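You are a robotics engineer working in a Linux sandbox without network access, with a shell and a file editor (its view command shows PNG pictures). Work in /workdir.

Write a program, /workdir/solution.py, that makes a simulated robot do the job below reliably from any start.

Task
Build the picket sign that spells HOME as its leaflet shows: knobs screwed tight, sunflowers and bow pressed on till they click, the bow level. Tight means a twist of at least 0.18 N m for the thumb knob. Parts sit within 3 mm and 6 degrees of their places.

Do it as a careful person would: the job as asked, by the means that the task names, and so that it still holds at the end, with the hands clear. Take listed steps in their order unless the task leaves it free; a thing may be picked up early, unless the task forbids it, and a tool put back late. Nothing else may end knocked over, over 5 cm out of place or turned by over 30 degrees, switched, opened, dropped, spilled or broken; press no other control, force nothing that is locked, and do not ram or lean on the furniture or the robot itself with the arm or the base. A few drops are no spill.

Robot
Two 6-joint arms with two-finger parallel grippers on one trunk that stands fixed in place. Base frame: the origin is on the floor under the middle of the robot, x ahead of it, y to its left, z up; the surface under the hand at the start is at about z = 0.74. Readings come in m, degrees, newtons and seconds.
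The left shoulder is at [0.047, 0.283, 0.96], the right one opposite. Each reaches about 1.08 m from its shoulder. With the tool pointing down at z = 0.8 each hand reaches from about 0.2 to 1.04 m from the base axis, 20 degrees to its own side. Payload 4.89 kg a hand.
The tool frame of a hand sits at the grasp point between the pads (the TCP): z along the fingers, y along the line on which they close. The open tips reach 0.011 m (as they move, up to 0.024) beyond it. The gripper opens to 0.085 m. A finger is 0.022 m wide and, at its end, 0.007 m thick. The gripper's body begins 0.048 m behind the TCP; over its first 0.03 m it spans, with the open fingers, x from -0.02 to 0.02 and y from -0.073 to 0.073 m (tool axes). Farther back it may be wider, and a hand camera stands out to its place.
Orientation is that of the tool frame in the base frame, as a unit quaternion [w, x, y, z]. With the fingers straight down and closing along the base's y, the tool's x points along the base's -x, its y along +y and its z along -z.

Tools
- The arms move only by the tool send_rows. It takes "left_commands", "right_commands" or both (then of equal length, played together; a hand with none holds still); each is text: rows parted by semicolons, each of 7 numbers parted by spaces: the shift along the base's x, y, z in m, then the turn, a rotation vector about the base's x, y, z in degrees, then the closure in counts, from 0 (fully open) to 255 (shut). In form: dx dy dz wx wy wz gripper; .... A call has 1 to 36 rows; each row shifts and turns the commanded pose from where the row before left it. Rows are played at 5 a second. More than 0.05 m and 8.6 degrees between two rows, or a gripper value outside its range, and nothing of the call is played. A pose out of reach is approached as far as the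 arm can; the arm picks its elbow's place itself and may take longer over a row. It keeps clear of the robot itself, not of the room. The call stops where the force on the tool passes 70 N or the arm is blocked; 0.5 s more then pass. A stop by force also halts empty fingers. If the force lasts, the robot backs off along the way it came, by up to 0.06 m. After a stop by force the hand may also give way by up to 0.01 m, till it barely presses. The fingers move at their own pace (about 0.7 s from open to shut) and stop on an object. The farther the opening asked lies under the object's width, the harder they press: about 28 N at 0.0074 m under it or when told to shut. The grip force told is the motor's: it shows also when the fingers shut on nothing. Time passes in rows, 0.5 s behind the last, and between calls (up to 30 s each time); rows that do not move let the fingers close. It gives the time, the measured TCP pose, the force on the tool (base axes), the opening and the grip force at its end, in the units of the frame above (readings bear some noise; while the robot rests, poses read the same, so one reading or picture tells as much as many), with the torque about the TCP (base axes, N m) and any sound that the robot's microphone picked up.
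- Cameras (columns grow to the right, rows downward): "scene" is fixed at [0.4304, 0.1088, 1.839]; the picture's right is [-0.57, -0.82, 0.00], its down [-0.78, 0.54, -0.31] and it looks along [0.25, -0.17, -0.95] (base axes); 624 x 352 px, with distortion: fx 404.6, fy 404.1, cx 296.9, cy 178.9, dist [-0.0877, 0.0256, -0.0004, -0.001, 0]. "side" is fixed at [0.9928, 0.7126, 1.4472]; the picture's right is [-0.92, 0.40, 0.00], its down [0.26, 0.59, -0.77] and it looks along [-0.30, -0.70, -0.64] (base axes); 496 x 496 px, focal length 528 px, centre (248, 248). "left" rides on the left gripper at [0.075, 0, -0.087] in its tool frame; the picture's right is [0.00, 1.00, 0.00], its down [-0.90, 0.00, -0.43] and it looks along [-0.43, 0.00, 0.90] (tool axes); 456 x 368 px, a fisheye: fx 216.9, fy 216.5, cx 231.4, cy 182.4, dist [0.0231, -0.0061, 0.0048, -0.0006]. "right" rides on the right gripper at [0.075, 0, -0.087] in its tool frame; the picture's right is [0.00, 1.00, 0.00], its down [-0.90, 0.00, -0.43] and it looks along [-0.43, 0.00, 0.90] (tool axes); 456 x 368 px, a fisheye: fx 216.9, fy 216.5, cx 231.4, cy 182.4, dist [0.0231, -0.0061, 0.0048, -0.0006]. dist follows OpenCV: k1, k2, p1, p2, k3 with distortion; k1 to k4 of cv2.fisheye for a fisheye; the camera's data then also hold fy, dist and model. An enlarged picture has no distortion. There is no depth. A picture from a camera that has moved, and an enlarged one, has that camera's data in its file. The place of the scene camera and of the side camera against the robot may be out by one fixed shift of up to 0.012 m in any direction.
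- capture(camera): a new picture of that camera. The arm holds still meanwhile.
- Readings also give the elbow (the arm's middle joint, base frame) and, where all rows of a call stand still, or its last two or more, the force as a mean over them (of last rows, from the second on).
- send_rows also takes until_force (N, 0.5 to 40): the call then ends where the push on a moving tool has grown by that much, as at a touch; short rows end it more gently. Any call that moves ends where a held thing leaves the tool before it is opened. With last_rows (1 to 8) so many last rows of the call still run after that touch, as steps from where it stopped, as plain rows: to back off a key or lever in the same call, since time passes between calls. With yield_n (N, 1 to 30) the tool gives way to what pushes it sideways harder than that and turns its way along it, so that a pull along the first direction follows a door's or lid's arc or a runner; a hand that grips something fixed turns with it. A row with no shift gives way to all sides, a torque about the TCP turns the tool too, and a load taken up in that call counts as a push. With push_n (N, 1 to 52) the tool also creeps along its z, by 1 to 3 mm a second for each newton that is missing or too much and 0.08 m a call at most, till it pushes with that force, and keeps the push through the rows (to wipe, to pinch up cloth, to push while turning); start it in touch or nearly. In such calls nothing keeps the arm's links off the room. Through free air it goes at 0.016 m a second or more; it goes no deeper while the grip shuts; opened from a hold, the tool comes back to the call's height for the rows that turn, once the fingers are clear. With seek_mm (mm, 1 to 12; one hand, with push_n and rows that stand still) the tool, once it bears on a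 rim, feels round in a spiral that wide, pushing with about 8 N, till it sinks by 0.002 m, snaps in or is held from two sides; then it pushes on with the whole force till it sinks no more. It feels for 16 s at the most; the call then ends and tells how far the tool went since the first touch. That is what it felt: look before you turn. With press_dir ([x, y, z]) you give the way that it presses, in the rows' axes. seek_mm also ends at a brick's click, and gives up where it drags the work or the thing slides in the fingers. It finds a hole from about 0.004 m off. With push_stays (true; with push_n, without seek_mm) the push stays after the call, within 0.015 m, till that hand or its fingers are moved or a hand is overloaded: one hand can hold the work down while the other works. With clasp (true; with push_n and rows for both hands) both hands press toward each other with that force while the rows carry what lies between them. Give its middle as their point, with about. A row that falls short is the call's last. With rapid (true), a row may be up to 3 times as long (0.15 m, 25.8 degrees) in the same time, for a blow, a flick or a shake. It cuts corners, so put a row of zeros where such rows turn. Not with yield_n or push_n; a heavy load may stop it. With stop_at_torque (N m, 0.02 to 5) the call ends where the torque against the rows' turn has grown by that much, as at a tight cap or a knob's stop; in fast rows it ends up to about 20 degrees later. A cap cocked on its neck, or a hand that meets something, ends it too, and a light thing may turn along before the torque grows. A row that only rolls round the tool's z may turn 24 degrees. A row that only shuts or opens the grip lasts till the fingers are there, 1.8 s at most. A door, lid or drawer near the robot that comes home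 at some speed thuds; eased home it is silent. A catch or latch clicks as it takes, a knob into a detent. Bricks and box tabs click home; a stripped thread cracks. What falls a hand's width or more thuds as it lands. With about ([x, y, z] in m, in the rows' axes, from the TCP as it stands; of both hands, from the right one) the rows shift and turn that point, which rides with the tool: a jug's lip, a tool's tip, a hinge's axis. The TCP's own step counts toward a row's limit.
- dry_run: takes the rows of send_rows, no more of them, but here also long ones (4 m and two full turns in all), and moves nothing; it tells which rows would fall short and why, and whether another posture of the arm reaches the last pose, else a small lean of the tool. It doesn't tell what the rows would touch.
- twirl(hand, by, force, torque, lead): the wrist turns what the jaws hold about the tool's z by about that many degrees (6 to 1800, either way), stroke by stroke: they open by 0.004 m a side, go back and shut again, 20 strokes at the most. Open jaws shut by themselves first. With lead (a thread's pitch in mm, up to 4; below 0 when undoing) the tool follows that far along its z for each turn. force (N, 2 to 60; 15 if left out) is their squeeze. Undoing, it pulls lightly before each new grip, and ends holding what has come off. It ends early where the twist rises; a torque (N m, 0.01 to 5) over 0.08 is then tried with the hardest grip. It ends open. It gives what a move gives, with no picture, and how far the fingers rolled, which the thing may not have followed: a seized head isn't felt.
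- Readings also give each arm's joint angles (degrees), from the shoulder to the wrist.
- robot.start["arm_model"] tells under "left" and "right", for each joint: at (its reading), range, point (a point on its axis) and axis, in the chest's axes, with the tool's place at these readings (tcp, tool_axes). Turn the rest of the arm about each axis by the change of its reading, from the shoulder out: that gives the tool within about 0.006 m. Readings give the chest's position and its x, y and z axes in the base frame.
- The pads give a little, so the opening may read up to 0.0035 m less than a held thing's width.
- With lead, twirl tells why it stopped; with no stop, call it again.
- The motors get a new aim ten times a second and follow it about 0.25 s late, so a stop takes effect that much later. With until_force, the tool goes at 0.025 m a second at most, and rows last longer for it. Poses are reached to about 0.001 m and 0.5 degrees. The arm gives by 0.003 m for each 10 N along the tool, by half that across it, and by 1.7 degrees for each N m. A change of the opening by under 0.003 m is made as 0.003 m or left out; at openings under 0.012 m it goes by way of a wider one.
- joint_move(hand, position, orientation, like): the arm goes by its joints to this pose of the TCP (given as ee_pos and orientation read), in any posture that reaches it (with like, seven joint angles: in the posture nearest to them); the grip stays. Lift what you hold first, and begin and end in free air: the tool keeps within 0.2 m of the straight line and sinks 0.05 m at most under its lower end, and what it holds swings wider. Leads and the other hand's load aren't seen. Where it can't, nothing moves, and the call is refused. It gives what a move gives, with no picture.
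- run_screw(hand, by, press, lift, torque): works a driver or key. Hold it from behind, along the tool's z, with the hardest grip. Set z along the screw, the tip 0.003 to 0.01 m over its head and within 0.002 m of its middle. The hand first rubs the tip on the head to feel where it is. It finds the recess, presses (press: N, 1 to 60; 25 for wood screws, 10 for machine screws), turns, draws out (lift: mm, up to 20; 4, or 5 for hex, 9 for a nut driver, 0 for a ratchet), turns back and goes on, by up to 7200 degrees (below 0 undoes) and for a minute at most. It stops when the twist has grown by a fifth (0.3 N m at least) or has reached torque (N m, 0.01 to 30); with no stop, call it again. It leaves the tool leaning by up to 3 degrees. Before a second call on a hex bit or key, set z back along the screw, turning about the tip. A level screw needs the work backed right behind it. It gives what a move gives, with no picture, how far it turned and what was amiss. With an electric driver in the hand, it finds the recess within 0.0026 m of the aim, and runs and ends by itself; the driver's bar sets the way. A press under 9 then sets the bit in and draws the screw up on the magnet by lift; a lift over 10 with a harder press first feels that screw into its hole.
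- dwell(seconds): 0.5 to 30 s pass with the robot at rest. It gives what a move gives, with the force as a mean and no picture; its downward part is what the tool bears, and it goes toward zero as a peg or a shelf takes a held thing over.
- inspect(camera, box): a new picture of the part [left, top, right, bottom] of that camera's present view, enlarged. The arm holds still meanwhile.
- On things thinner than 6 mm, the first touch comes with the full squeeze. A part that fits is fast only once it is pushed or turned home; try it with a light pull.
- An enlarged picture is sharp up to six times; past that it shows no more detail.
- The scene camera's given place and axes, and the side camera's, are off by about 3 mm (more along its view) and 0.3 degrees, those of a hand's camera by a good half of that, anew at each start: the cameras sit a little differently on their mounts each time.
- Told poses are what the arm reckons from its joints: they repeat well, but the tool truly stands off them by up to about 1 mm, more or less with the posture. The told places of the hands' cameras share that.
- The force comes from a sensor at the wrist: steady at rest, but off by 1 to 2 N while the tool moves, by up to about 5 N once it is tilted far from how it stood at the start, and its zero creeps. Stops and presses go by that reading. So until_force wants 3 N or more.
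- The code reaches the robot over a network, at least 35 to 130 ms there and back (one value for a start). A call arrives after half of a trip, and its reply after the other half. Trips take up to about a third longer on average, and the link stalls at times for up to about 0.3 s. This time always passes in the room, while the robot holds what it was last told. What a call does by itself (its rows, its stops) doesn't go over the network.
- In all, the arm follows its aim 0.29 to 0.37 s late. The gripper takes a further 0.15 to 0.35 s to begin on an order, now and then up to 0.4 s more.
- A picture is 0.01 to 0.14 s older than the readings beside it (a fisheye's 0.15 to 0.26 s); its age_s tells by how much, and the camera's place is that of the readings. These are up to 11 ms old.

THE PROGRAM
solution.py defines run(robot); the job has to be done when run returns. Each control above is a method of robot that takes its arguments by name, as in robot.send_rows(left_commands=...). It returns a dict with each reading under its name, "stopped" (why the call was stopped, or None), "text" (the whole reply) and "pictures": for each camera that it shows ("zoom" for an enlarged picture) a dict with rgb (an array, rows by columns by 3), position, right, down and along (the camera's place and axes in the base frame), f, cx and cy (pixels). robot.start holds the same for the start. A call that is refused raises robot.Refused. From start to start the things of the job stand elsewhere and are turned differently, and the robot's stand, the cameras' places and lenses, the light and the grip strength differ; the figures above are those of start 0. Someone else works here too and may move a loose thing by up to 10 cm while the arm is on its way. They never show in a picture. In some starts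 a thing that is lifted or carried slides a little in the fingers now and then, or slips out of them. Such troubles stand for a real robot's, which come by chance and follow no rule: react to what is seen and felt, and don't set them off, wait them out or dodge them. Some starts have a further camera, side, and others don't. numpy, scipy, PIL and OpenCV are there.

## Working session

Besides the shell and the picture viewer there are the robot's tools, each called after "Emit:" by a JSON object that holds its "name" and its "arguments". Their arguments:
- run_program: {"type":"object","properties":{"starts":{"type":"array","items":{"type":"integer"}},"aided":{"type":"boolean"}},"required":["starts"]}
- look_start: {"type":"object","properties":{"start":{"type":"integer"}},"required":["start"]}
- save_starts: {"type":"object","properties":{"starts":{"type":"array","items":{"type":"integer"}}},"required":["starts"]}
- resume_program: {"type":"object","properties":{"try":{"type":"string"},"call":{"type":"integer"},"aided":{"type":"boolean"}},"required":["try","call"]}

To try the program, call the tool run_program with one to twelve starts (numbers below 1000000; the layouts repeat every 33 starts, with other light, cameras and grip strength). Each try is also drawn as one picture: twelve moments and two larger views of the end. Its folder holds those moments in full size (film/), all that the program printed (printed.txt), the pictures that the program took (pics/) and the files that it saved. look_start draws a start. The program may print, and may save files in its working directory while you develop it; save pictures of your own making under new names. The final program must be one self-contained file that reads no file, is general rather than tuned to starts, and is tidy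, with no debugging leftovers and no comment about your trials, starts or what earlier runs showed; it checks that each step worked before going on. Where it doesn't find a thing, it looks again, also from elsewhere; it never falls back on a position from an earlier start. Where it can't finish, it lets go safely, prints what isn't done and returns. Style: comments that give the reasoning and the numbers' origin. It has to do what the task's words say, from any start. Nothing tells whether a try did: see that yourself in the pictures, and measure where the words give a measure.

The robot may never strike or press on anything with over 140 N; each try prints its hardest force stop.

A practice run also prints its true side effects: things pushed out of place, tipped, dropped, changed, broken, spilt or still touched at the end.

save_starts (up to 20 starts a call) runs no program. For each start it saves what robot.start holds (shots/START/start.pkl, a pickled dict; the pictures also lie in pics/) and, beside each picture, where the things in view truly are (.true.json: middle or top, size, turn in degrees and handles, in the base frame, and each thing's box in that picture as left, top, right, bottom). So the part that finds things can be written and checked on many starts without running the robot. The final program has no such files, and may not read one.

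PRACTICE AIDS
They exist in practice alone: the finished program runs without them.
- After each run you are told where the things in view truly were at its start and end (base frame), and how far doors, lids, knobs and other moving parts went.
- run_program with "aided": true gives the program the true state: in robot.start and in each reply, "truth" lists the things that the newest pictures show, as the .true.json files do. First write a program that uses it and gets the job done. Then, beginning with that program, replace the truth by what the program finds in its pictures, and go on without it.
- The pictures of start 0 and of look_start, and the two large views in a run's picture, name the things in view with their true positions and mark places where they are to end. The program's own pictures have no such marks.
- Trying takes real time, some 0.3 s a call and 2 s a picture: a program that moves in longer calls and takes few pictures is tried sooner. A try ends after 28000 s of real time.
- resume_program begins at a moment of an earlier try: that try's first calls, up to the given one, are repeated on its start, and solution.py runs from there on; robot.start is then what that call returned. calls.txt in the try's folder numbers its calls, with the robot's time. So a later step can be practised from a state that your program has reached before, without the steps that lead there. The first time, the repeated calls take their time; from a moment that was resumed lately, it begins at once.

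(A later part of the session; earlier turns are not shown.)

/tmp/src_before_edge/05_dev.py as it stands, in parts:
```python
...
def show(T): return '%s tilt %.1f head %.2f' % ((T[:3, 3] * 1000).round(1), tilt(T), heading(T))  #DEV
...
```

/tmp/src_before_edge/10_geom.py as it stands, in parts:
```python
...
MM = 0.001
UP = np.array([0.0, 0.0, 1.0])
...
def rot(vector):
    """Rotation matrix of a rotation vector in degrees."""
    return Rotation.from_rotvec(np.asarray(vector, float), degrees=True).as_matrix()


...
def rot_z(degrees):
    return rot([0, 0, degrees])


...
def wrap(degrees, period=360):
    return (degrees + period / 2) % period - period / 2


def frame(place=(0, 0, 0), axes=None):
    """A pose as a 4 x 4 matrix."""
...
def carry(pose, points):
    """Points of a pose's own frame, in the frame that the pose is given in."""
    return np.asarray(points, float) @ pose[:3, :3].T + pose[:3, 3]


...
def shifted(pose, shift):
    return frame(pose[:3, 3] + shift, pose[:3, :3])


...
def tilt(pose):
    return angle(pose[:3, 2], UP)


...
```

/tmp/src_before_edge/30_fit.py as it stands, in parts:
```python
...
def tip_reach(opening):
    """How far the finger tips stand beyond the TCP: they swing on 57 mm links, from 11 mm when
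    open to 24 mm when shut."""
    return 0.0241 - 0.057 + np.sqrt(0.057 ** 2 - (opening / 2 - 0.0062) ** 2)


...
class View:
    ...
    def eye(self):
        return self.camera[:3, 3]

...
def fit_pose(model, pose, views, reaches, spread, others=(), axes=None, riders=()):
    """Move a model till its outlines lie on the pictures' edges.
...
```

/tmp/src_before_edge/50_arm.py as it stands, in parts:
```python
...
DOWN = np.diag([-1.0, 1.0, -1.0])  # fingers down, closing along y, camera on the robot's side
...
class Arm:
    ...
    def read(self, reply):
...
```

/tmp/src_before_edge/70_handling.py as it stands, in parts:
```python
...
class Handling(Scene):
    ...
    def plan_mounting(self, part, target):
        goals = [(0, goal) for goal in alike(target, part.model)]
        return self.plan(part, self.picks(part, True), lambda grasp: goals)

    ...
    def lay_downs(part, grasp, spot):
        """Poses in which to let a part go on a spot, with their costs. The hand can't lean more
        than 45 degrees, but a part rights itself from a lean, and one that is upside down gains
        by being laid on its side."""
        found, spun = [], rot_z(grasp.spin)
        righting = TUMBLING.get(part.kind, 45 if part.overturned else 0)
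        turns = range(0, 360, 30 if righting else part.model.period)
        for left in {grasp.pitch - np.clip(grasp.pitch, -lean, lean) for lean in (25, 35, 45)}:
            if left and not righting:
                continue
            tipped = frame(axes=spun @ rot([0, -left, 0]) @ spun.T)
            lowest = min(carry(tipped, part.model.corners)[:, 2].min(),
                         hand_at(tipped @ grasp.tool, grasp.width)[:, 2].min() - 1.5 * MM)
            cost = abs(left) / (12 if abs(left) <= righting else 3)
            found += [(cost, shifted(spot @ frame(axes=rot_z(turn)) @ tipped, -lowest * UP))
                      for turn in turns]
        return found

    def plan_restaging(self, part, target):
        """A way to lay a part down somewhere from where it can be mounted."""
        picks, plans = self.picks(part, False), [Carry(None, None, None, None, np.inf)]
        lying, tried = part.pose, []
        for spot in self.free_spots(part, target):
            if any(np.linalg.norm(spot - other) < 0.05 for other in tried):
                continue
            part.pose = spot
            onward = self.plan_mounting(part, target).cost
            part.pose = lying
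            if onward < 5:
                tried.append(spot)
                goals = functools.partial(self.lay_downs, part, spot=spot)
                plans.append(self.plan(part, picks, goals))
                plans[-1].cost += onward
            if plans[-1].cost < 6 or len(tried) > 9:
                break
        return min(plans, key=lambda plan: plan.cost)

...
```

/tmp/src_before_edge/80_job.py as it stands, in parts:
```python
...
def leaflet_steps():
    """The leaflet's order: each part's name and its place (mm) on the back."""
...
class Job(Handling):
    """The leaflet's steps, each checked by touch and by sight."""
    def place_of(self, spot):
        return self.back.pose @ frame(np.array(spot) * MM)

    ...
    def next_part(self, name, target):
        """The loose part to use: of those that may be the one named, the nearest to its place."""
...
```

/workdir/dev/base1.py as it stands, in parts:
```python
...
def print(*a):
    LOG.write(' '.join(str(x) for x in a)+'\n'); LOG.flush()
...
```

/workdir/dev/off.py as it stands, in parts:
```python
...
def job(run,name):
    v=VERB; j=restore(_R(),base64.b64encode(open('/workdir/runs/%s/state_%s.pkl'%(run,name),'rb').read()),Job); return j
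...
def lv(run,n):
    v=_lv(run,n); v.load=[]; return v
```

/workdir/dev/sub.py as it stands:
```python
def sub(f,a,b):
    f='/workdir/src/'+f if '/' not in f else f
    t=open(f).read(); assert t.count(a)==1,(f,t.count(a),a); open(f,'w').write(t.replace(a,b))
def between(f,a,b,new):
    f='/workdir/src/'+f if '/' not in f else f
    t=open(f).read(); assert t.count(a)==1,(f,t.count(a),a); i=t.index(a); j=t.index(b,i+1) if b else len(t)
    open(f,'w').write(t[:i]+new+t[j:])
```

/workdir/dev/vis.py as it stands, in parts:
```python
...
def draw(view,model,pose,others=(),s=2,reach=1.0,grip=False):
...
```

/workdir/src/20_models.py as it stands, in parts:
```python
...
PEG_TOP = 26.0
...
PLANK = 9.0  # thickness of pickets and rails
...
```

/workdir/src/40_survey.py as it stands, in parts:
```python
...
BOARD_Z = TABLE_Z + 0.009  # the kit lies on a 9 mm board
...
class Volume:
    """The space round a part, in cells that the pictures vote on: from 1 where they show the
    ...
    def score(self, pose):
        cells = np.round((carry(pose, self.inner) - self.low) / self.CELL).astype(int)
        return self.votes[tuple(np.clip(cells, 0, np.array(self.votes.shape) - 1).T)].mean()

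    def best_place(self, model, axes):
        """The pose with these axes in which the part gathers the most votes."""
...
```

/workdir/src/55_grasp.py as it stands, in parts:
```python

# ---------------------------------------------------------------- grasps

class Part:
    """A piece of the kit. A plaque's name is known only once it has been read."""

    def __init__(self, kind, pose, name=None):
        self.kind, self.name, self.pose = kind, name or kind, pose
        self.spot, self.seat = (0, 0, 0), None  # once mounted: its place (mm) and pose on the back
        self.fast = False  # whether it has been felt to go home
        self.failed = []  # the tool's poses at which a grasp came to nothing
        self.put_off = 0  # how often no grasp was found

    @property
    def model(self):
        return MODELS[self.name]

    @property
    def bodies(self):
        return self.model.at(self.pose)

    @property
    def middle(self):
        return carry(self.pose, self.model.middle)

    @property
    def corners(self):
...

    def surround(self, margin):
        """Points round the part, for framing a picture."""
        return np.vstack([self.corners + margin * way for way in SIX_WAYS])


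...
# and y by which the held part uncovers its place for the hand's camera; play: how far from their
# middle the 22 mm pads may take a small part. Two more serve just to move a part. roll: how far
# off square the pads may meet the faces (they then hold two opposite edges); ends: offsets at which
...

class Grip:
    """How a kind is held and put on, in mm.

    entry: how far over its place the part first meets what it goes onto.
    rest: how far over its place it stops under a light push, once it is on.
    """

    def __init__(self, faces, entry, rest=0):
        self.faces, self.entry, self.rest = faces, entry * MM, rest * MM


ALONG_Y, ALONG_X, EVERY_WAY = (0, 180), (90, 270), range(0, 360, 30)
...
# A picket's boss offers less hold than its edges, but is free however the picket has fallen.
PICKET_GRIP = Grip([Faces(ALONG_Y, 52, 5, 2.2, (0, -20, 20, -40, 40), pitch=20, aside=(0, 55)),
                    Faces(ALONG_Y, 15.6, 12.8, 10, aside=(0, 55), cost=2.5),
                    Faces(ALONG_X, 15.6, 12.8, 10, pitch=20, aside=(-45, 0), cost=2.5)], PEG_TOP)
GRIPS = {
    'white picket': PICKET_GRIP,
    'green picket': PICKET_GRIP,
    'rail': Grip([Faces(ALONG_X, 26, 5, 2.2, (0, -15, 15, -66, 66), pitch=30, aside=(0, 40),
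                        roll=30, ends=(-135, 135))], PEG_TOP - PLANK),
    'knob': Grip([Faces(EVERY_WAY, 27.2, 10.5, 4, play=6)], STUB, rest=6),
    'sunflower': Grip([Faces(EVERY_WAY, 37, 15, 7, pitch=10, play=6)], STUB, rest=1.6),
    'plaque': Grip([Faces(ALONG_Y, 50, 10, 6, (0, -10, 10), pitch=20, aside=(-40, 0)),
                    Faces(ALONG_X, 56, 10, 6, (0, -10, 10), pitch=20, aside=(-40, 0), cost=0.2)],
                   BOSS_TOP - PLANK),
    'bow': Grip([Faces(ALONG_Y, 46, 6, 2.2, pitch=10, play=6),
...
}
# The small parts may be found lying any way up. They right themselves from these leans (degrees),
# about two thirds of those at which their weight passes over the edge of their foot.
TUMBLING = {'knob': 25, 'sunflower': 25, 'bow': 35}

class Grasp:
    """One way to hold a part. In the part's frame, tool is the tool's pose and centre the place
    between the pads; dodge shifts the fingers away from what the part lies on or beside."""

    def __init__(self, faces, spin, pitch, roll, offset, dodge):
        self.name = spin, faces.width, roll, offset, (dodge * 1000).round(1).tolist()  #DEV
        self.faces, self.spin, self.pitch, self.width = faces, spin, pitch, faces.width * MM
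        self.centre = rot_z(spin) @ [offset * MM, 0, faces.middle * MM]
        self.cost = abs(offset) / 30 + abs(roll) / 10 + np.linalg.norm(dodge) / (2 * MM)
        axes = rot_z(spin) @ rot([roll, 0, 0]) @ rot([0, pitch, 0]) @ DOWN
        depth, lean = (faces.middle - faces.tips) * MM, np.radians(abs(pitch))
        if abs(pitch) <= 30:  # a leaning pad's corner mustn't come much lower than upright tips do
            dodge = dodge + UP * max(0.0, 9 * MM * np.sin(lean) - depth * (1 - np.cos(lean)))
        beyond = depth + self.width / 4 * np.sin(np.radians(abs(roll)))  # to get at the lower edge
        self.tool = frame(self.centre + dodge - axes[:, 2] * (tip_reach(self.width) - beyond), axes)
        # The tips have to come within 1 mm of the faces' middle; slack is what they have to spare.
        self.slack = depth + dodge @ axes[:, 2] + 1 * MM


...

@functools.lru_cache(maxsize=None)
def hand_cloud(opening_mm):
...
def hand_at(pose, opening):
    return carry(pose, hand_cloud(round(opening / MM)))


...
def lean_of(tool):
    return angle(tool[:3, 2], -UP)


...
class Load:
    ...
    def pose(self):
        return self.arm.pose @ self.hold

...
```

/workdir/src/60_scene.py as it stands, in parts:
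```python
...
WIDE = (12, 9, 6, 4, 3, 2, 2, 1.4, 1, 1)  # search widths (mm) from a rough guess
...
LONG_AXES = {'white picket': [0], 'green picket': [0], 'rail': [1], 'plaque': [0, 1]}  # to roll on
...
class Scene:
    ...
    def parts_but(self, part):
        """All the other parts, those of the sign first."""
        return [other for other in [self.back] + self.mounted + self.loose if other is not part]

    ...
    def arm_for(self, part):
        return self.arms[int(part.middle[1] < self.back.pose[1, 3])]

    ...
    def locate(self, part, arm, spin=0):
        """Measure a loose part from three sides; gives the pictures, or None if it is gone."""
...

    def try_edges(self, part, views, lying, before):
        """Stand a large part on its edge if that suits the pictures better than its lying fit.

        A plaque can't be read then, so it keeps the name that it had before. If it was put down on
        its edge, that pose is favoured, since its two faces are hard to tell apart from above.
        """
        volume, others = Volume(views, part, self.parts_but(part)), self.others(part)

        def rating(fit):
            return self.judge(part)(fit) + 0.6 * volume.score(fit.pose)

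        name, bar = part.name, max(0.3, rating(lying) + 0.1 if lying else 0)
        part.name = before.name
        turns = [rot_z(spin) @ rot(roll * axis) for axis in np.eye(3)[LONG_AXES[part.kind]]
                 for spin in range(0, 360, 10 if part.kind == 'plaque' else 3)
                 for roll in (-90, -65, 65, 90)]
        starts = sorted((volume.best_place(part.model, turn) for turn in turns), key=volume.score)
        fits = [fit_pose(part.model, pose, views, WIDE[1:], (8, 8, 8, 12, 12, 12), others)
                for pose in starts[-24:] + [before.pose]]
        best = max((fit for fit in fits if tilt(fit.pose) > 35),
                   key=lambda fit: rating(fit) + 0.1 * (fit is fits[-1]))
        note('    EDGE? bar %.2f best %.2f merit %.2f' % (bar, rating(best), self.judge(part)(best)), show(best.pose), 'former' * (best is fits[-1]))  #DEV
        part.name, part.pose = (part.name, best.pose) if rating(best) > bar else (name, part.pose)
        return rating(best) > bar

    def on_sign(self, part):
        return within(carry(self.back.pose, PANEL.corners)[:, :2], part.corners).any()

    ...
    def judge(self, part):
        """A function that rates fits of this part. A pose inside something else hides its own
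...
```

```bash
cd /workdir; cat > /tmp/e2.py <<'EOF'
exec(open('/workdir/dev/sub.py').read())
between('60_scene.py','    def try_edges(self, part, views, lying, before):','    def on_sign(self, part):','''    def try_edges(self, part, views, lying, before):
        """Whether a large part on its edge suits the pictures better than its lying fit does.

        A plaque can't be read then, so it keeps the name that it had before. If it was put down on
        its edge, that pose is favoured, since its two faces are hard to tell apart from above.
        """
        volume, others = Volume(views, part, self.parts_but(part)), self.others(part)

        def rating(fit):
            return self.judge(part)(fit) + 0.6 * volume.score(fit.pose)

        options = [(max(0.3, rating(lying) + 0.1 if lying else 0), part.name, part.pose)]
        part.name = before.name
        turns = [rot_z(spin) @ rot(roll * axis) for axis in np.eye(3)[LONG_AXES[part.kind]]
                 for spin in range(0, 360, 10 if part.kind == 'plaque' else 3)
                 for roll in (-90, -65, 65, 90)]
        starts = sorted((volume.best_place(part.model, turn) for turn in turns), key=volume.score)
        for start in starts[-24:] + [before.pose]:
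            fit = fit_pose(part.model, start, views, WIDE[1:], (8, 8, 8, 12, 12, 12), others)
            if tilt(fit.pose) > STEEP:
                options.append((rating(fit) + 0.1 * (start is before.pose), part.name, fit.pose))
        best = max(options, key=lambda option: option[0])
        note('    EDGE? bar %.2f' % options[0][0], ['%.2f %s' % (o[0], show(o[2])) for o in sorted(options[1:], key=lambda o: -o[0])[:2]])  #DEV
        _, part.name, part.pose = best
        return best is not options[0]

''')
between('55_grasp.py','''    @property
    def overturned(self):''','    def surround','''    @property
    def overturned(self):
        """Whether it is a plaque that has to be laid flat before it can be read."""
        return self.kind == 'plaque' and tilt(self.pose) > STEEP

''')
sub('55_grasp.py','''class Part:
''','''STEEP = 40  # a large part that leans more than this stands on its edge


class Part:
''')
sub('55_grasp.py','''# ---------------------------------------------------------------- grasps

STEEP''','''# ---------------------------------------------------------------- grasps

STEEP''')
between('55_grasp.py',"# middle the 22 mm pads may take",'class Grip:','''# middle the 22 mm pads may take a small part. The others serve just to move a part. rolls: how far
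# the tool may be turned about the faces' length (at 30 the pads hold two opposite edges, at 90 they
# close across the part's thickness, edge away from its middle); ends: offsets at which a part that
# has fallen beside the sign stands out past the pickets.
Faces = collections.namedtuple(
    'Faces', 'spins width middle tips offsets pitch aside cost play rolls edge ends',
    defaults=((0,), 0, (0, 0), 0, 0, (0,), 0, ()))


''')
between('55_grasp.py',"PICKET_GRIP = Grip(","    'knob': Grip(",'''PICKET_GRIP = Grip([Faces(ALONG_Y, 52, 5, 2.2, (0, -20, 20, -40, 40), pitch=20, aside=(0, 55)),
                    Faces(ALONG_Y, 15.6, 12.8, 10, aside=(0, 55), cost=2.5),
                    Faces(ALONG_X, 15.6, 12.8, 10, pitch=20, aside=(-45, 0), cost=2.5),
                    Faces(ALONG_Y, PLANK, 4.5, -2.5, (0, -30, 30), rolls=(-90, 90), edge=19)],
                   PEG_TOP)
GRIPS = {
    'white picket': PICKET_GRIP,
    'green picket': PICKET_GRIP,
    'rail': Grip([Faces(ALONG_X, 26, 5, 2.2, (0, -15, 15, -66, 66), pitch=30, aside=(0, 40),
                        rolls=(-30, -15, 0, 15, 30), ends=(-135, 135)),
                  Faces(ALONG_X, PLANK, 4.5, -2.5, (0, -33, 33, -66, 66), rolls=(-90, 90), edge=6,
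                        ends=(-135, 135))], PEG_TOP - PLANK),
''')
between('55_grasp.py','class Grasp:','@functools.lru_cache','''def tool_axes(spin, roll, pitch):
    return rot_z(spin) @ rot([roll, 0, 0]) @ rot([0, pitch, 0]) @ DOWN


class Grasp:
    """One way to hold a part. In the part's frame, tool is the tool's pose and centre the place
    between the pads; dodge shifts the fingers away from what the part lies on or beside."""

    def __init__(self, faces, spin, roll, pitch, offset, dodge):
        self.name = spin, faces.width, roll, offset, (dodge * 1000).round(1).tolist()  #DEV
        self.faces, self.width = faces, faces.width * MM
        self.spin, self.roll, self.pitch = spin, roll, pitch
        self.centre = rot_z(spin) @ [offset, -faces.edge * np.sign(roll), faces.middle] * MM
        skew, lean = abs(wrap(roll, 90)), np.radians(abs(pitch))
        self.cost = abs(offset) / 30 + skew / 10 + np.linalg.norm(dodge) / (2 * MM)
        axes, depth = tool_axes(spin, roll, pitch), (faces.middle - faces.tips) * MM
        if abs(pitch) <= 30:  # a leaning pad's corner mustn't come much lower than upright tips do
            lower = max(0.0, 9 * MM * np.sin(lean) - depth * (1 - np.cos(lean)))
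            dodge = dodge - lower * tool_axes(spin, roll, 0)[:, 2]
        beyond = depth + self.width / 4 * np.sin(np.radians(skew))  # to get at the lower edge
        self.tool = frame(self.centre + dodge - axes[:, 2] * (tip_reach(self.width) - beyond), axes)
        # The tips have to come within 1 mm of the faces' middle; slack is what they have to spare.
        self.slack = depth + dodge @ axes[:, 2] + 1 * MM


def grasps_of(part, mounting):
    """The grasps that suit a part: those to mount it with, or all by which it can be moved."""
    up, leaning = part.pose[2, :3], tilt(part.pose)
    for faces in GRIPS[part.kind].faces:
        if mounting:
            pitches = () if part.overturned else range(-faces.pitch, faces.pitch + 1, 5)
        elif part.kind in TUMBLING:
            pitches = range(-180, 180, 10)
        else:
            pitches = range(-180, 180, 15) if part.overturned else range(-30, 31, 10)
        rolls = [roll for roll in faces.rolls if roll == 0 or leaning > 10 and not mounting]
        offsets = faces.offsets + (() if mounting else faces.ends)
        for spin, roll in itertools.product(faces.spins, rolls):
            dodges = [up * lift for lift in ((0, 2, 4, 6) if leaning > 3 else (0,))]
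            if faces.play and not (mounting and part.kind == 'knob'):  # it turns on the tool's axis
                dodges += [np.cross(up, rot_z(spin)[:, 1]) * faces.play * side for side in (-1, 1)]
            for pitch, offset, dodge in itertools.product(pitches, offsets, dodges):
                yield Grasp(faces, spin, roll, pitch, offset, dodge * MM)


''')
between('55_grasp.py','# The small parts may be found lying any way up.','def tool_axes','''TUMBLING = ('knob', 'sunflower', 'bow')  # the small parts, which may be found lying any way up
# Leans from which the parts right themselves: well under those at which their weight passes over
# the edge of their foot.
RIGHTING = {'knob': 25, 'sunflower': 25, 'bow': 35, 'plaque': 45, 'rail': 60, 'white picket': 65,
            'green picket': 65}


''')
between('70_handling.py','''        """Poses in which to let a part go on a spot''','    def plan_restaging','''        """Poses in which to let a part go on a spot, with their costs. The hand can't lean more
        than 45 degrees, but a part rights itself from a lean, and one that is upside down gains
        by being laid on its side."""
        found, angles = [], (grasp.roll, grasp.pitch)
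        tipping = part.kind in TUMBLING or part.overturned or lean_of(grasp.tool) > 45
        turns = range(0, 360, 30 if tipping and part.model.radius < 0.05 else part.model.period)
        for kept in {tuple(np.clip(angles, -lean, lean)) for lean in (25, 35, 45)}:
            tipped = frame(axes=tool_axes(grasp.spin, *kept) @ grasp.tool[:3, :3].T)
            left = tilt(tipped)
            if tipping or kept == angles:
                lowest = min(carry(tipped, part.model.corners)[:, 2].min(),
                             hand_at(tipped @ grasp.tool, grasp.width)[:, 2].min() - 1.5 * MM)
                found += [(left / 12 if left < RIGHTING[part.kind] + 1 else left / 3,
                           shifted(spot @ frame(axes=rot_z(turn)) @ tipped, -lowest * UP))
                          for turn in turns]
        return found

''')
EOF
python3 /tmp/e2.py; grep -n "TUMBLING\|Grasp(" src/*.py dev/*.py | cut -c1-140
cat > /tmp/t4.py <<'EOF'
exec(open('/workdir/dev/off.py').read())
VERB=True
def note(*a,level=1):
    if level==1 and any(k in str(a[0]) for k in ('EDGE','located','refind')): print(*a)
CASES=[('034_start115','034_start115','04','rail',(830,34.5,0),[72,76,79,83,168]),
('034_start116','034_start116','05','rail',(585,-14,0),[108,112,116,120,124]),
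('034_start117','034_start117','02','white picket',(724,-208,0),[54]),
('032_start99','028_start99','14','plaque',(627,188,-20),[13]),
('033_start109','028_start109','17','plaque',(837,-277,20),[13]),
('034_start118','034_start118','15','plaque',(724.7,-30.6,0),[(253,254,254)])]
ims=[]
for run,srun,st,kind,(x,y,h),firsts in CASES:
    for n in firsts:
        j=job(srun,st); name,spot=leaflet_steps()[int(st)]
        part=j.next_part(name,j.place_of(spot)); part.name=kind if kind=='plaque' else name
        if run=='034_start118': part=min((p for p in j.loose if p.kind=='plaque'),key=lambda p:np.linalg.norm(p.middle[:2]-[.855,.33])); part.name='wreath'
        part.pose=frame([x*MM,y*MM,BOARD_Z],rot_z(h))
        vs=[lv(run,k) for k in (n if isinstance(n,tuple) else range(n,n+3))]
        print(run,n,part.name); t=time.time()
        arm=j.arm_for(part); j.overlook=lambda *a: vs[0]; j.travel=lambda *a: 0; it=iter(vs[1:]); arm.picture=lambda *a: next(it)
        ok=j.locate(part,arm); print('   %.1fs'%(time.time()-t), 'mid',(part.middle*1000).round(1))
        if ok and n==firsts[0]:
            t=time.time(); p=j.plan_mounting(part,j.place_of(spot)); q=j.plan_restaging(part,j.place_of(spot))
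            print('   PLAN direct',p.cost,'restage',q.cost, q.grasp and (q.arm.side,q.grasp.name,q.grasp.pitch,show(q.goal),lean_of(part.pose@q.grasp.tool),lean_of(q.goal@q.grasp.tool)),'%.1fs'%(time.time()-t))
        ims.append(cv2.resize(draw(vs[-1],part.model,part.pose,j.others(part)),(400,400)))
while len(ims)%4: ims.append(ims[0]*0)
cv2.imwrite('/workdir/dev/t.png',np.vstack([np.hstack(ims[i:i+4]) for i in range(0,len(ims),4)]))
EOF
python3 /tmp/t4.py 2>&1 | cut -c1-230
```

```text
src/55_grasp.py:92:TUMBLING = ('knob', 'sunflower', 'bow')  # the small parts, which may be found lying any way up
src/55_grasp.py:130:        elif part.kind in TUMBLING:
src/55_grasp.py:141:                yield Grasp(faces, spin, roll, pitch, offset, dodge * MM)
src/60_scene.py:354:        if not found and part.kind in TUMBLING:  # a large part may yet be there, on its edge
src/60_scene.py:364:            fit = (self.tumbled_pose if part.kind in TUMBLING else self.lying_pose)(part, views)
src/60_scene.py:366:        if part.kind not in TUMBLING and (not found or self.judge(part)(fit) < 0.5):
src/70_handling.py:148:        tipping = part.kind in TUMBLING or part.overturned or lean_of(grasp.tool) > 45
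034_start115 72 rail
    refind [(0.48, [-21.0, 4.0], -2.0, 'rail')]
    EDGE? bar 0.43 ['1.07 [807.83  34.45 761.67] tilt 89.75 head -129.96', '1.07 [807.83  34.45 761.67] tilt 89.75 head -129.71']
  located rail [807.83  34.45 761.67] tilt 89.75 head -129.96 share 0.69 views 72 
   6.7s mid [812.3  34.4 761.7]
   PLAN direct inf restage 9.724419849926921 ('right', (270, 9.0, -90, 0, [0.0, -0.0, 0.0]), 0, '[ 916.01 -325.16  750.57] tilt 55.00 head 179.88', 0.3976840517039772, 35.0) 13.5s
034_start115 76 rail
    refind [(0.46, [-23.0, 1.0], -2.0, 'rail')]
    EDGE? bar 0.30 ['0.81 [819.14  35.25 763.29] tilt 103.04 head -1.45', '0.79 [807.59  34.63 762.52] tilt 89.22 head 8.79']
  located rail [819.14  35.25 763.29] tilt 103.04 head -1.45 share 0.49 views 76 
   6.1s mid [814.8  35.3 762.3]
034_start115 79 rail
    refind [(0.45, [-21.0, 3.0], -2.0, 'rail')]
    EDGE? bar 0.30 ['1.00 [819.22  33.95 765.96] tilt 104.71 head -4.66', '1.00 [819.22  33.96 765.96] tilt 104.70 head 175.35']
  located rail [819.22  33.95 765.96] tilt 104.71 head -4.66 share 0.49 views 79 
   6.1s mid [814.9  34.  764.8]
034_start115 83 rail
    refind [(0.56, [-20.0, -0.0], -2.0, 'rail')]
    EDGE? bar 0.48 ['1.15 [807.71  35.02 762.02] tilt 89.85 head 8.90', '1.15 [807.71  35.05 762.02] tilt 89.84 head 3.41']
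  located rail [807.71  35.02 762.02] tilt 89.85 head 8.90 share 0.76 views 83 
   6.3s mid [812.2  35.  762. ]
034_start115 168 rail
    refind [(0.48, [-84.0, 13.0], 2.0, 'rail')]
  located rail [746.84  37.26 772.32] tilt 0.09 head 0.64 share 0.69 views 168 
   2.8s mid [746.8  37.3 776.8]
034_start116 108 rail
    refind [(0.56, [-14.0, -2.0], -2.0, 'rail')]
    EDGE? bar 0.32 ['0.80 [565.18 -13.94 763.81] tilt 89.24 head 34.10', '0.80 [565.18 -13.94 763.81] tilt 89.24 head 34.39']
  located rail [565.18 -13.94 763.81] tilt 89.24 head 34.10 share 0.37 views 108 
   5.8s mid [569.7 -13.9 763.9]
   PLAN direct inf restage 11.375585039651149 ('left', (270, 9.0, 90, 0, [-4.0, 0.0, 0.1]), 0, '[917.68 435.63 750.57] tilt 55.00 head -0.08', 0.9120571618203159, 35.0) 15.5s
034_start116 112 rail
    refind [(0.49, [-17.0, -5.0], -2.0, 'rail')]
    EDGE? bar 0.32 ['0.77 [574.53 -14.39 762.59] tilt 89.27 head 154.59', '0.77 [565.48 -14.73 762.71] tilt 90.08 head 100.21']
  located rail [574.53 -14.39 762.59] tilt 89.27 head 154.59 share 0.42 views 112 
   5.6s mid [570.  -14.4 762.6]
034_start116 116 rail
    refind [(0.49, [-17.0, 3.0], -2.0, 'rail')]
    EDGE? bar 0.31 ['0.74 [565.08 -15.35 765.33] tilt 93.34 head 0.51', '0.74 [565.09 -15.35 765.34] tilt 93.36 head -179.44']
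  located rail [565.08 -15.35 765.33] tilt 93.34 head 0.51 share 0.35 views 116 
   5.6s mid [569.6 -15.3 765.1]
034_start116 120 rail
    refind [(0.57, [-15.0, -0.0], -2.0, 'rail')]
    EDGE? bar 0.30 ['0.74 [565.81 -14.34 762.12] tilt 89.64 head 27.92', '0.74 [565.81 -14.33 762.11] tilt 89.63 head 27.16']
  located rail [565.81 -14.34 762.12] tilt 89.64 head 27.92 share 0.31 views 120 
   5.7s mid [570.3 -14.3 762.2]
034_start116 124 rail
    refind [(0.5, [-15.0, -2.0], -2.0, 'rail')]
    EDGE? bar 0.37 ['0.80 [565.36 -14.36 763.63] tilt 91.96 head -1.36', '0.80 [565.36 -14.36 763.61] tilt 91.93 head 178.63']
  located rail [565.36 -14.36 763.63] tilt 91.96 head -1.36 share 0.36 views 124 
   6.4s mid [569.9 -14.3 763.5]
034_start117 54 white picket
    refind [(0.67, [15.0, 2.0], 0.0, 'white picket')]
    EDGE? bar 0.61 ['1.42 [ 724.53 -207.46  785.  ] tilt 55.09 head 0.14', '1.42 [ 724.53 -207.46  785.  ] tilt 55.09 head 0.14']
  located white picket [ 724.53 -207.46  785.  ] tilt 55.09 head 0.14 share 0.92 views 54 
   7.7s mid [ 736.1 -201.1  789.4]
   PLAN direct 11.779205633121524 restage 8.649630986933145 ('right', (270, 15.6, 0, 0, [0.0, -0.0, 0.0]), 30, '[ 683. -410.  757.] tilt 0.00 head 0.00', 25.087132735721795, 29.999999999999996) 10.9s
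032_start99 13 plaque
    refind [(0.51, [2.0, 15.0], 120.0, 'plaque')]
    EDGE? bar 0.30 ['1.32 [617.84 198.42 774.51] tilt 89.63 head 148.53', '1.32 [617.84 198.42 774.51] tilt 89.63 head 148.53']
  located plaque [617.84 198.42 774.51] tilt 89.63 head 148.53 share 0.92 views 13 
   4.3s mid [621.5 204.4 774.6]
   PLAN direct inf restage 7.140053653836667 ('left', (270, 56, 0, 0, [-0.0, 0.0, 0.0]), -60, '[677.68 197.68 763.25] tilt 35.00 head 149.16', 29.6332560552968, 25.000000000000004) 16.6s
033_start109 13 plaque
    refind []
    EDGE? bar 0.30 ['1.24 [ 847.31 -301.53  774.03] tilt 90.37 head -0.10', '1.24 [ 847.32 -301.53  774.03] tilt 90.37 head -0.10']
  located plaque [ 847.31 -301.53  774.03] tilt 90.37 head -0.10 share 0.89 views 13 
   2.8s mid [ 847.3 -294.5  774. ]
   PLAN direct inf restage 9.561482671304711 ('right', (90, 56, 0, 0, [-0.0, -0.0, -0.0]), -60, '[ 847.   -287.    763.25] tilt 35.00 head -0.00', 30.373982841548496, 25.000000000000004) 16.5s
034_start118 (253, 254, 254) wreath
    refind []
    EDGE? bar 0.30 ['0.84 [701.6  -22.26 797.29] tilt 83.33 head -158.17', '0.82 [701.74 -22.41 797.41] tilt 82.78 head -162.18']
  located wreath [701.6  -22.26 797.29] tilt 83.33 head -158.17 share 0.36 views 253 
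   3.9s mid [717.4 -23.5 799.1]
   PLAN direct inf restage 8.40430139796657 ('left', (180, 50, 0, 0, [0.0, -0.0, 0.0]), -60, '[675.85 147.34 764.97] tilt 35.00 head 179.55', 23.538155382037715, 24.999999999999996) 25.9s
```

View /workdir/dev/t.png

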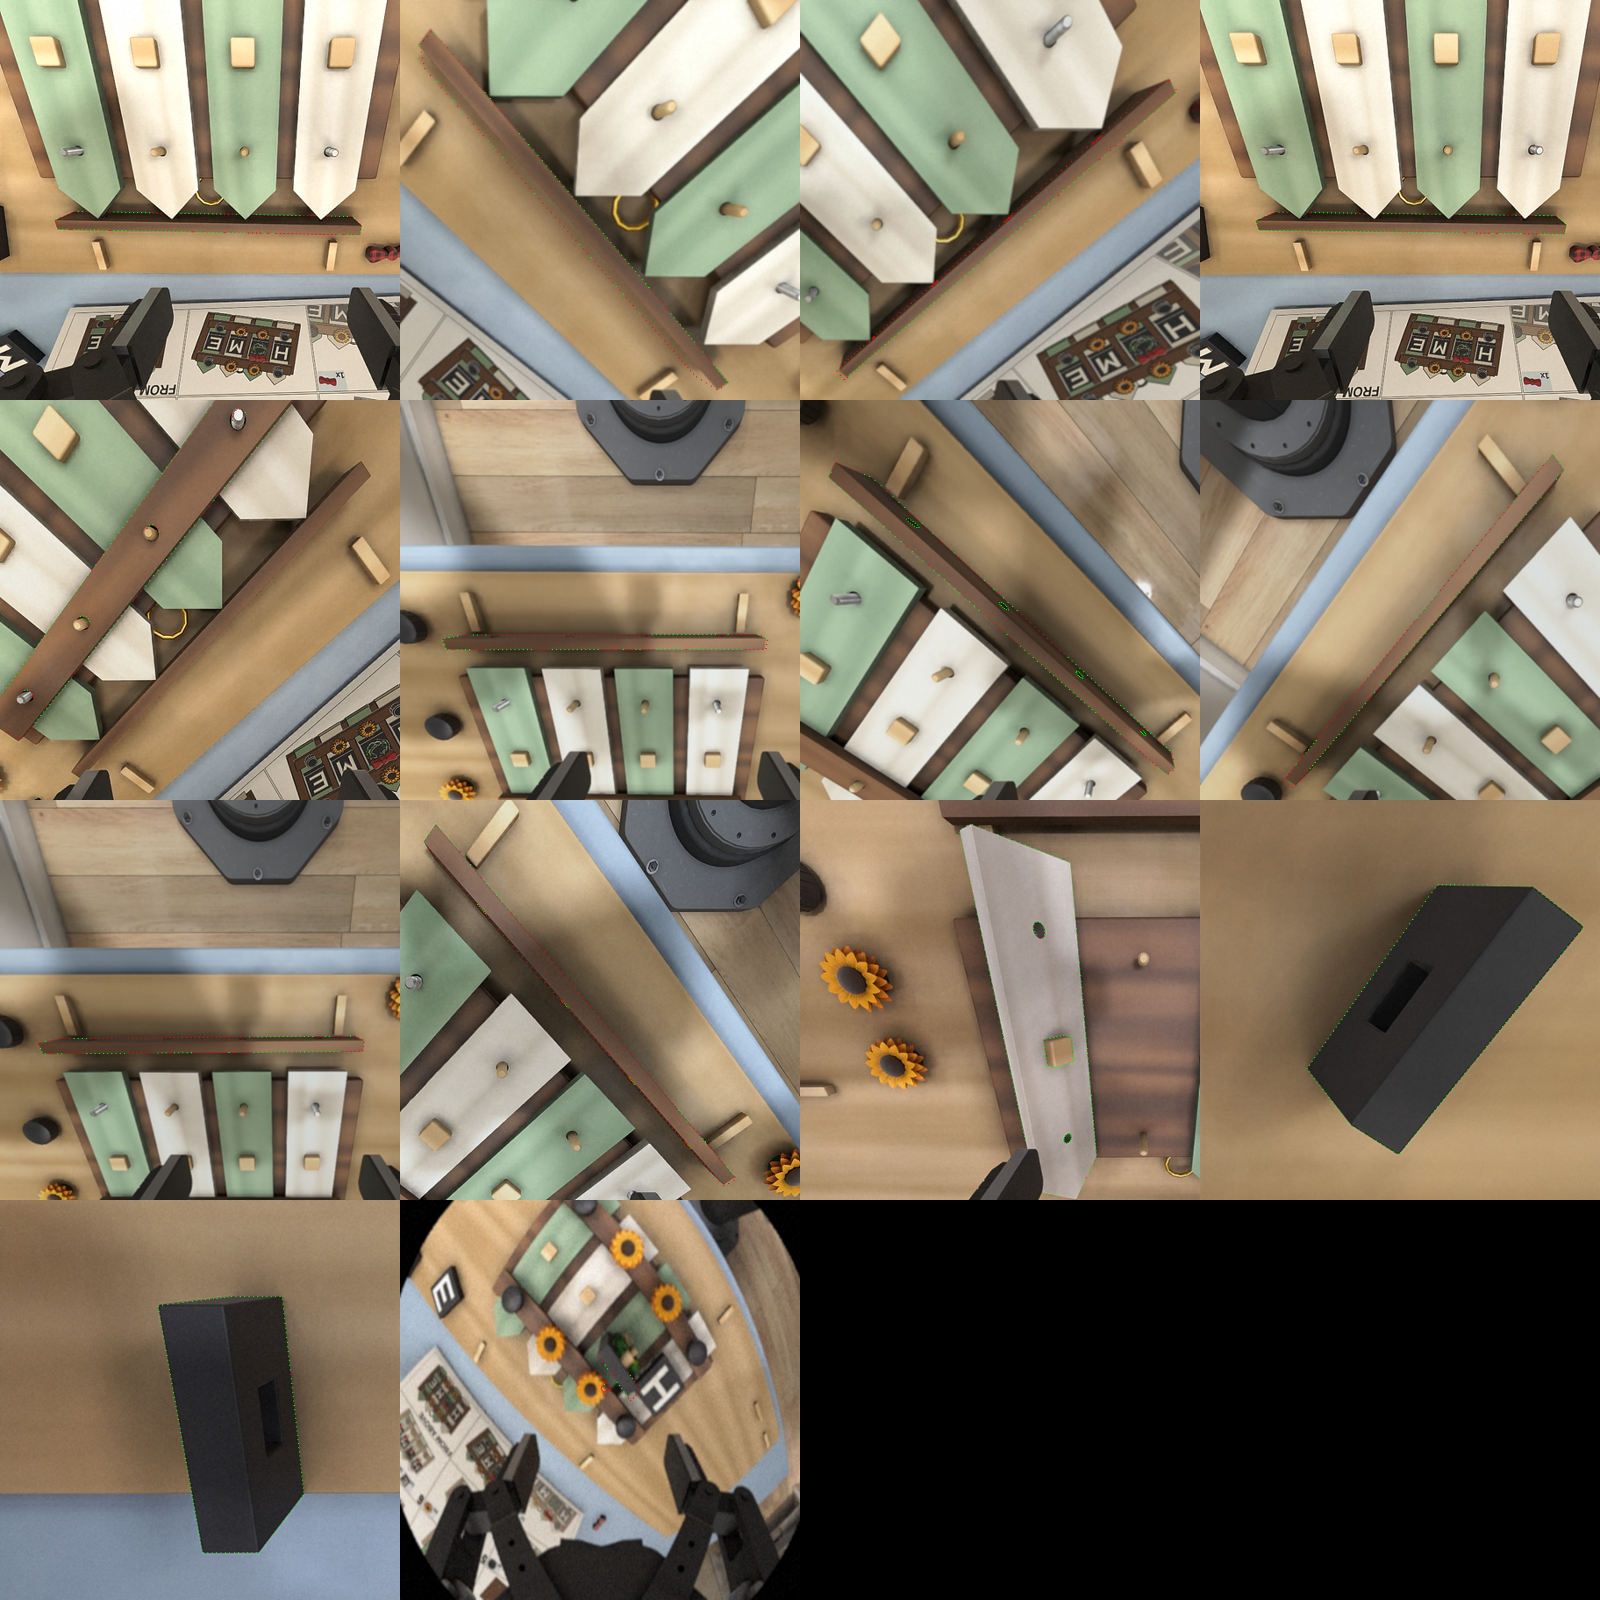

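```bash
cd /workdir; cat dev/mkdrop.py dev/x_one.py dev/x_drops.py; for r in 034_start115:04 034_start116:05 034_start117:02 034_start118:15 028_start99:14; do grep -h "checkpoint ${r#*:}" runs/${r%:*}/log.txt; grep -h "FORCED\|DROP" runs/${r%:*}/log.txt | head -5; done
```

```text
import sys
k, off, stop = int(sys.argv[1]), eval(sys.argv[2]), int(sys.argv[3])
open('/workdir/dev/x_one.py','w').write('''

# practice only: let go of one part over the sign
_put_on, _DONE = Job.put_on, set()
def put_on(self, load, host, seat):
    k, arm = len(self.mounted), load.arm
    if k == %d and k not in _DONE:
        _DONE.add(k)
        tool = load.tool_for(host.pose @ seat)
        self.travel(arm, shifted(tool, np.array(%r) * MM))
        note('    TEST DROP')
        arm.load = None
        arm.jaws(load.width + 0.003)
        arm.load = load
        raise Dropped
    return _put_on(self, load, host, seat)
Job.put_on = put_on
STOP = %d
''' % (k, off, stop))


# practice only: let go of one part over the sign
_put_on, _DONE = Job.put_on, set()
def put_on(self, load, host, seat):
    k, arm = len(self.mounted), load.arm
    if k == 17 and k not in _DONE:
        _DONE.add(k)
        tool = load.tool_for(host.pose @ seat)
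        self.travel(arm, shifted(tool, np.array([44.36, -46.05, 56.98]) * MM))
        note('    TEST DROP')
        arm.load = None
        arm.jaws(load.width + 0.003)
        arm.load = load
        raise Dropped
    return _put_on(self, load, host, seat)
Job.put_on = put_on
STOP = 99

# practice only: let go of parts over the sign, to exercise the recovery
_put_on, _DONE, _RNG = Job.put_on, set(), []
WHICH = {1: .3, 2: .6, 3: .6, 4: .5, 5: .5, 14: 1, 15: 1, 16: 1, 17: 1, 18: 0, **{k: .3 for k in range(6, 14)}}
def put_on(self, load, host, seat):
    k, arm = len(self.mounted), load.arm
    if not _RNG: _RNG.append(np.random.default_rng(int(abs(self.back.pose[0, 3]) * 1e7)))
    rng = _RNG[0]
    if k not in _DONE:
        _DONE.add(k)
        if rng.random() < WHICH.get(k, 0):
            tool = load.tool_for(host.pose @ seat)
            tallest = max([FACE_Z + PEG_TOP * MM] + [p.corners[:, 2].max() for p in self.mounted])
            hanging = tool[2, 3] - self.extent(arm, tool)[:, 2].min()
            if rng.random() < 0.3:
                goal = shifted(tool, UP * (GRIPS[load.part.kind].entry + rng.uniform(0.006, 0.04)) + np.r_[rng.normal(0, 0.002, 2), 0])
            else:
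                way = unit((load.origin - tool)[:3, 3] * [1, 1, 0])
                goal = shifted(tool, way * rng.uniform(0.005, 0.09) + UP * (tallest + hanging + 0.025 - tool[2, 3]))
            self.travel(arm, goal)
            note('    TEST DROP', (goal - tool)[:3, 3] * 1000)
            arm.load = None
            arm.jaws(load.width + 0.003)
            arm.load = load
            raise Dropped
    return _put_on(self, load, host, seat)
Job.put_on = put_on
checkpoint 04 call 183
    TEST DROP [82.   -0.29 42.  ]
    DROPPED at [830.3  34.5 814.9] tilt 0.1 head -0.12 330.6
checkpoint 05 call 418
    TEST DROP [-14.66 -78.19  51.  ]
    DROPPED at [ 672.4 -124.9  813.9] tilt 0.2 head 0.03 230.1
    DROPPED at [ 652.2 -226.7  826.6] tilt 20.1 head 0.00 278.7
    TEST DROP [-15.25 -82.19  51.  ]
    DROPPED at [ 671.  -195.9  814.7] tilt 0.3 head -0.43 363.5
checkpoint 02 call 141
    TEST DROP [-5.08 26.08 51.  ]
    DROPPED at [732.  -54.9 813.9] tilt 0.3 head 0.05 172.3
    TEST DROP [-11.89 -61.45  51.  ]
    DROPPED at [ 724.3 -208.6  814.1] tilt 0.1 head 0.19 256.9
checkpoint 15 call 797
    TEST DROP [ -4.62 -25.69  51.  ]
    DROPPED at [ 681.9 -189.4  813.7] tilt 0.2 head -0.08 259.5
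    TEST DROP [88.09 -1.57 42.  ]
    DROPPED at [836.7 -66.5 814. ] tilt 0.1 head 0.25 338.0
    TEST DROP [-26.93  -0.11  42.  ]
checkpoint 14 call 881
    TEST DROP [-16.2  -84.05  51.  ]
    DROPPED at [ 670.5 -132.1  813.8] tilt 0.0 head 0.11 221.4
    TEST DROP [ 0.99  0.63 35.43]
    DROPPED at [ 688.7 -112.8  798.6] tilt 0.3 head 0.21 300.2
    TEST DROP [-0.19  0.37 40.87]
```

```bash
cd /workdir; cat src/05_dev.py; cat build.py; grep -n "DROPPED" -B3 -A3 runs/034_start116/log.txt | tail -24 | cut -c1-160; grep -n " 1875\.\| 1874\.\| 1876\.\| 1877\." runs/034_start118/calls.txt | cut -c1-150
```

```text
import pickle, os, time, base64  #DEV
LOGS = {}  #DEV
SHOTS = []  #DEV
def note(*a, level=1):  #DEV
    import numpy as np  #DEV
    np.set_printoptions(precision=2, suppress=True, linewidth=250)  #DEV
    if not LOGS: LOGS.update({1: open('log.txt', 'w'), 2: open('full.txt', 'w')})  #DEV
    for k in range(level, 3): LOGS[k].write(' '.join(str(x) for x in a) + '\n'); LOGS[k].flush()  #DEV
def keep(arm, shot, view):  #DEV
    view.number = len(SHOTS); SHOTS.append(0)  #DEV
    pickle.dump(dict(shot={k: v for k, v in shot.items() if k != 'rgb'}, jpg=cv2.imencode('.png', shot['rgb'])[1].tobytes(), mount=arm.mount, opening=arm.opening, tool=arm.pose, tint=arm.tint, side=arm.side, time=arm.reply['time_s']), open('v%03d.pkl' % view.number, 'wb'))  #DEV
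    note('    view', view.number, level=2)  #DEV
def show(T): return '%s tilt %.1f head %.2f' % ((T[:3, 3] * 1000).round(1), tilt(T), heading(T))  #DEV
def extras(reply): return {k: v for k, v in reply.items() if not k.startswith(('left', 'right', 'chest', 'text', 'pictures', 'arm_model', 'time_s', 'truth')) and v is not None}  #DEV
class Counted:  #DEV
    def __init__(self, robot): self.r, self.start, self.Refused, self.n = robot, robot.start, robot.Refused, 0  #DEV
    def __getattr__(self, name):  #DEV
        def call(**k): self.n += 1; return getattr(self.r, name)(**k)  #DEV
        return call  #DEV
def checkpoint(job, name):  #DEV
    part = lambda p: dict(p.__dict__)  #DEV
    d = dict(n=job.robot.n, beds=job.beds, arms=[{k: (v if k != 'lens' else dict(v, rgb=v['rgb'].shape)) for k, v in a.__dict__.items() if k not in ('robot', 'reply')} for a in job.arms], room=dict(table=job.room.table, board=job.room.board, leaflet=[(s.corners, p) for s, p in job.room.leaflet]), back=part(job.back), loose=[part(p) for p in job.loose], mounted=[part(p) for p in job.mounted])  #DEV
    pickle.dump(d, open('state_%s.pkl' % name, 'wb')); note('checkpoint', name, 'call', d['n'])  #DEV
def restore(robot, blob, cls):  #DEV
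    d = pickle.loads(base64.b64decode(blob)); job = cls.__new__(cls); job.robot = robot; robot.n = d['n']; job.beds = d.get('beds', [])  #DEV
    def make(cls, fields): o = cls.__new__(cls); o.__dict__.update(fields); return o  #DEV
    def part(fields): p = Part(fields['kind'], fields['pose']); p.__dict__.update(fields); return p  #DEV
    job.arms = [make(Arm, dict({'level': 140, **a}, robot=robot, load=None, heard='', lens=dict(a['lens'], rgb=np.zeros(a['lens']['rgb'], np.uint8)))) for a in d['arms']]  #DEV
    for a in job.arms: a.read(robot.start)  #DEV
    job.room = make(Room, dict(d['room'], leaflet=[(Solid(c), p) for c, p in d['room']['leaflet']]))  #DEV
    job.back, job.loose, job.mounted = part(d['back']), [part(p) for p in d['loose']], [part(p) for p in d['mounted']]  #DEV
    return job  #DEV
STATE = None  #DEV
import glob,sys,base64,pickle
final='final' in sys.argv
extra=[a for a in sys.argv[1:] if a.endswith('.py')]
t=''.join(open(f).read() for f in sorted(glob.glob('/workdir/src/*.py'))+extra)
for a in sys.argv[1:]:
    if a.endswith('.pkl'):
        b=open(a,'rb').read(); t=t.replace('STATE = None  #DEV','STATE = %r  #DEV'%base64.b64encode(b)); print('resume at call',pickle.loads(b)['n'])
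if final: t=''.join(l for l in t.splitlines(True) if not l.rstrip().endswith('#DEV'))
open('/workdir/solution.py','w').write(t); compile(t,'s','exec'); print(len(t.splitlines()),'lines')
--
112-    gripped 0.0519 hold [-0.5 -0.3 23.7] tilt 175.0 head -179.89
113-    in hand 71 shift [ 0.02 -0.18 -0.12] turn [ 0.05  0.18 -0.03] share 0.90 w 0.0519
114-    TEST DROP [-15.25 -82.19  51.  ]
115:    DROPPED at [ 671.  -195.9  814.7] tilt 0.3 head -0.43 363.5
116-    refind [(0.83, [-3.0, 5.0], 5.0, 'green picket')]
117-      flat 0.61 [ 668.7 -192.   768.2] tilt 0.7 head 3.76 free 0.68 [ 668.7 -192.3  768.1] tilt 3.1 head 3.77
118-      shows 73 covered 0.98 share 0.75
--
147-    gripped 0.0261 hold [-0.5 -0.6 25.9] tilt 179.7 head -90.29
148-    in hand 89 shift [ 0.24 -0.13 -0.14] turn [0.   0.11 0.1 ] share 0.47 w 0.0261
149-    TEST DROP [-2.68 -1.21 26.49]
150:    DROPPED at [745.9 -15.  798.8] tilt 0.3 head 0.19 448.3
151-    refind [(0.56, [-20.0, -11.0], 2.0, 'rail')]
152-      flat 0.59 [723.1 -14.9 772.7] tilt 0.2 head -0.15 free 0.59 [723.  -14.9 772.7] tilt 0.3 head -0.14
153-      flat 0.59 [723.1 -14.9 772.7] tilt 0.2 head -0.15 free 0.60 [722.9 -14.9 772.7] tilt 1.0 head -0.15
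--
182-    refit [547.2 -14.9 757.3] tilt 0.2 head -0.07
183-    gripped 0.0261 hold [ 0.2 -0.5 25.6] tilt 179.9 head -89.93
184-    in hand 107 shift [-0.44 -0.16 -0.26] turn [ 0.   -0.02 -0.03] share 0.47 w 0.0261
185:    DROPPED at [585.4 -14.2 833.8] tilt 0.1 head -0.04 528.0
186-    refind [(0.56, [-15.0, -0.0], -2.0, 'rail')]
187-      flat 0.27 [577.6 -14.2 765.9] tilt 0.1 head 0.13 free 0.25 [577.4 -14.2 766.5] tilt 0.9 head 0.36
188-      flat 0.27 [577.6 -14.2 765.9] tilt 0.1 head 0.13 free 0.36 [575.2 -16.1 772.9] tilt 29.6 head 0.37
852:852 1875.7 s send_rows
853:853 1877.2 s send_rows
```

```bash
cd /workdir; cat > dev/mkat.py <<'EOF'
import sys
kind,name,near,at,stop=sys.argv[1],sys.argv[2],eval(sys.argv[3]),eval(sys.argv[4]),int(sys.argv[5])
open('/workdir/dev/x_one.py','w').write('''

# practice only: go on from just after a slip
_build = Job.build
def build(self):
    part = min((p for p in self.loose if p.kind == %r), key=lambda p: np.linalg.norm(p.middle[:2] - np.array(%r) * MM))
    part.name, part.pose = %r, frame(np.r_[np.array(%r) * MM, BOARD_Z])
    _build(self)
Job.build = build
STOP = %d
''' % (kind, near, name, at, stop))
EOF
grep -n " 52[6-9]\.\| 53[0-1]\." runs/034_start116/calls.txt | cut -c1-150; python3 dev/mkdrop.py 4 '[82,-0.29,42]' 6; python3 build.py dev/x_one.py runs/034_start115/state_04.pkl
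```

```text
437:437 526.6 s send_rows
438:438 528.0 s send_rows
439:439 529.7 s send_rows
resume at call 183
2498 lines
```

Emit:
{"name": "resume_program", "arguments": {"try": "034_start115", "call": 183}}

```text
start 115: the program ran to its end; ended at 569 s after 186 calls; force stops 0; side effects: none; picture: runs/035_start115/film.png
truly, at the start (base frame, m): sign back middle [0.7, 0.035, 0.769], turned -90.0 degrees; white picket middle [0.658, 0.434, 0.765], turned -72.0 degrees; green picket middle [0.646, 0.335, 0.765], turned -90.0 degrees; white picket middle [0.646, -0.265, 0.765], turned -90.0 degrees; green picket middle [0.658, -0.388, 0.759], turned 68.0 degrees; cross rail middle [0.547, 0.035, 0.761], turned -90.0 degrees; cross rail middle [0.85, 0.035, 0.761], turned -90.0 degrees; letter h plaque middle [0.82, 0.335, 0.757], turned -90.0 degrees; wreath plaque middle [0.85, 0.435, 0.765], turned 71.0 degrees; letter m plaque middle [0.997, -0.242, 0.748], turned -155.0 degrees; letter e plaque middle [0.82, -0.198, 0.757], turned 73.0 degrees; thumb knob middle [0.572, 0.262, 0.758], turned -36.0 degrees; sunflower button middle [0.686, 0.262, 0.759], turned -84.0 degrees; thumb knob middle [0.625, 0.245, 0.758], turned -90.0 degrees; sunflower button middle [0.755, 0.245, 0.759], turned -90.0 degrees; thumb knob middle [0.533, -0.197, 0.758], turned -78.0 degrees
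truly, at the end (base frame, m): sign back middle [0.7, 0.035, 0.769], turned -90.0 degrees; white picket middle [0.699, 0.134, 0.771], turned -90.0 degrees; green picket middle [0.699, 0.068, 0.771], turned -90.0 degrees; white picket middle [0.699, 0.002, 0.771], turned -90.0 degrees; green picket middle [0.698, -0.063, 0.771], turned -90.0 degrees; cross rail middle [0.626, 0.036, 0.776], turned -90.0 degrees; cross rail middle [0.749, 0.035, 0.776], turned -90.0 degrees; letter h plaque middle [0.82, 0.335, 0.757], turned -90.0 degrees; wreath plaque middle [0.85, 0.435, 0.765], turned 71.0 degrees; letter m plaque middle [0.997, -0.242, 0.748], turned -155.0 degrees; letter e plaque middle [0.82, -0.198, 0.757], turned 73.0 degrees; thumb knob middle [0.572, 0.262, 0.758], turned -36.0 degrees; sunflower button middle [0.686, 0.262, 0.759], turned -84.0 degrees; thumb knob middle [0.625, 0.245, 0.758], turned -90.0 degrees; sunflower button middle [0.755, 0.245, 0.759], turned -90.0 degrees; thumb knob middle [0.533, -0.197, 0.758], turned -78.0 degrees
Not mounted: knob, knob, knob, knob, sunflower, sunflower, sunflower, sunflower, H, wreath, M, E, bow
```

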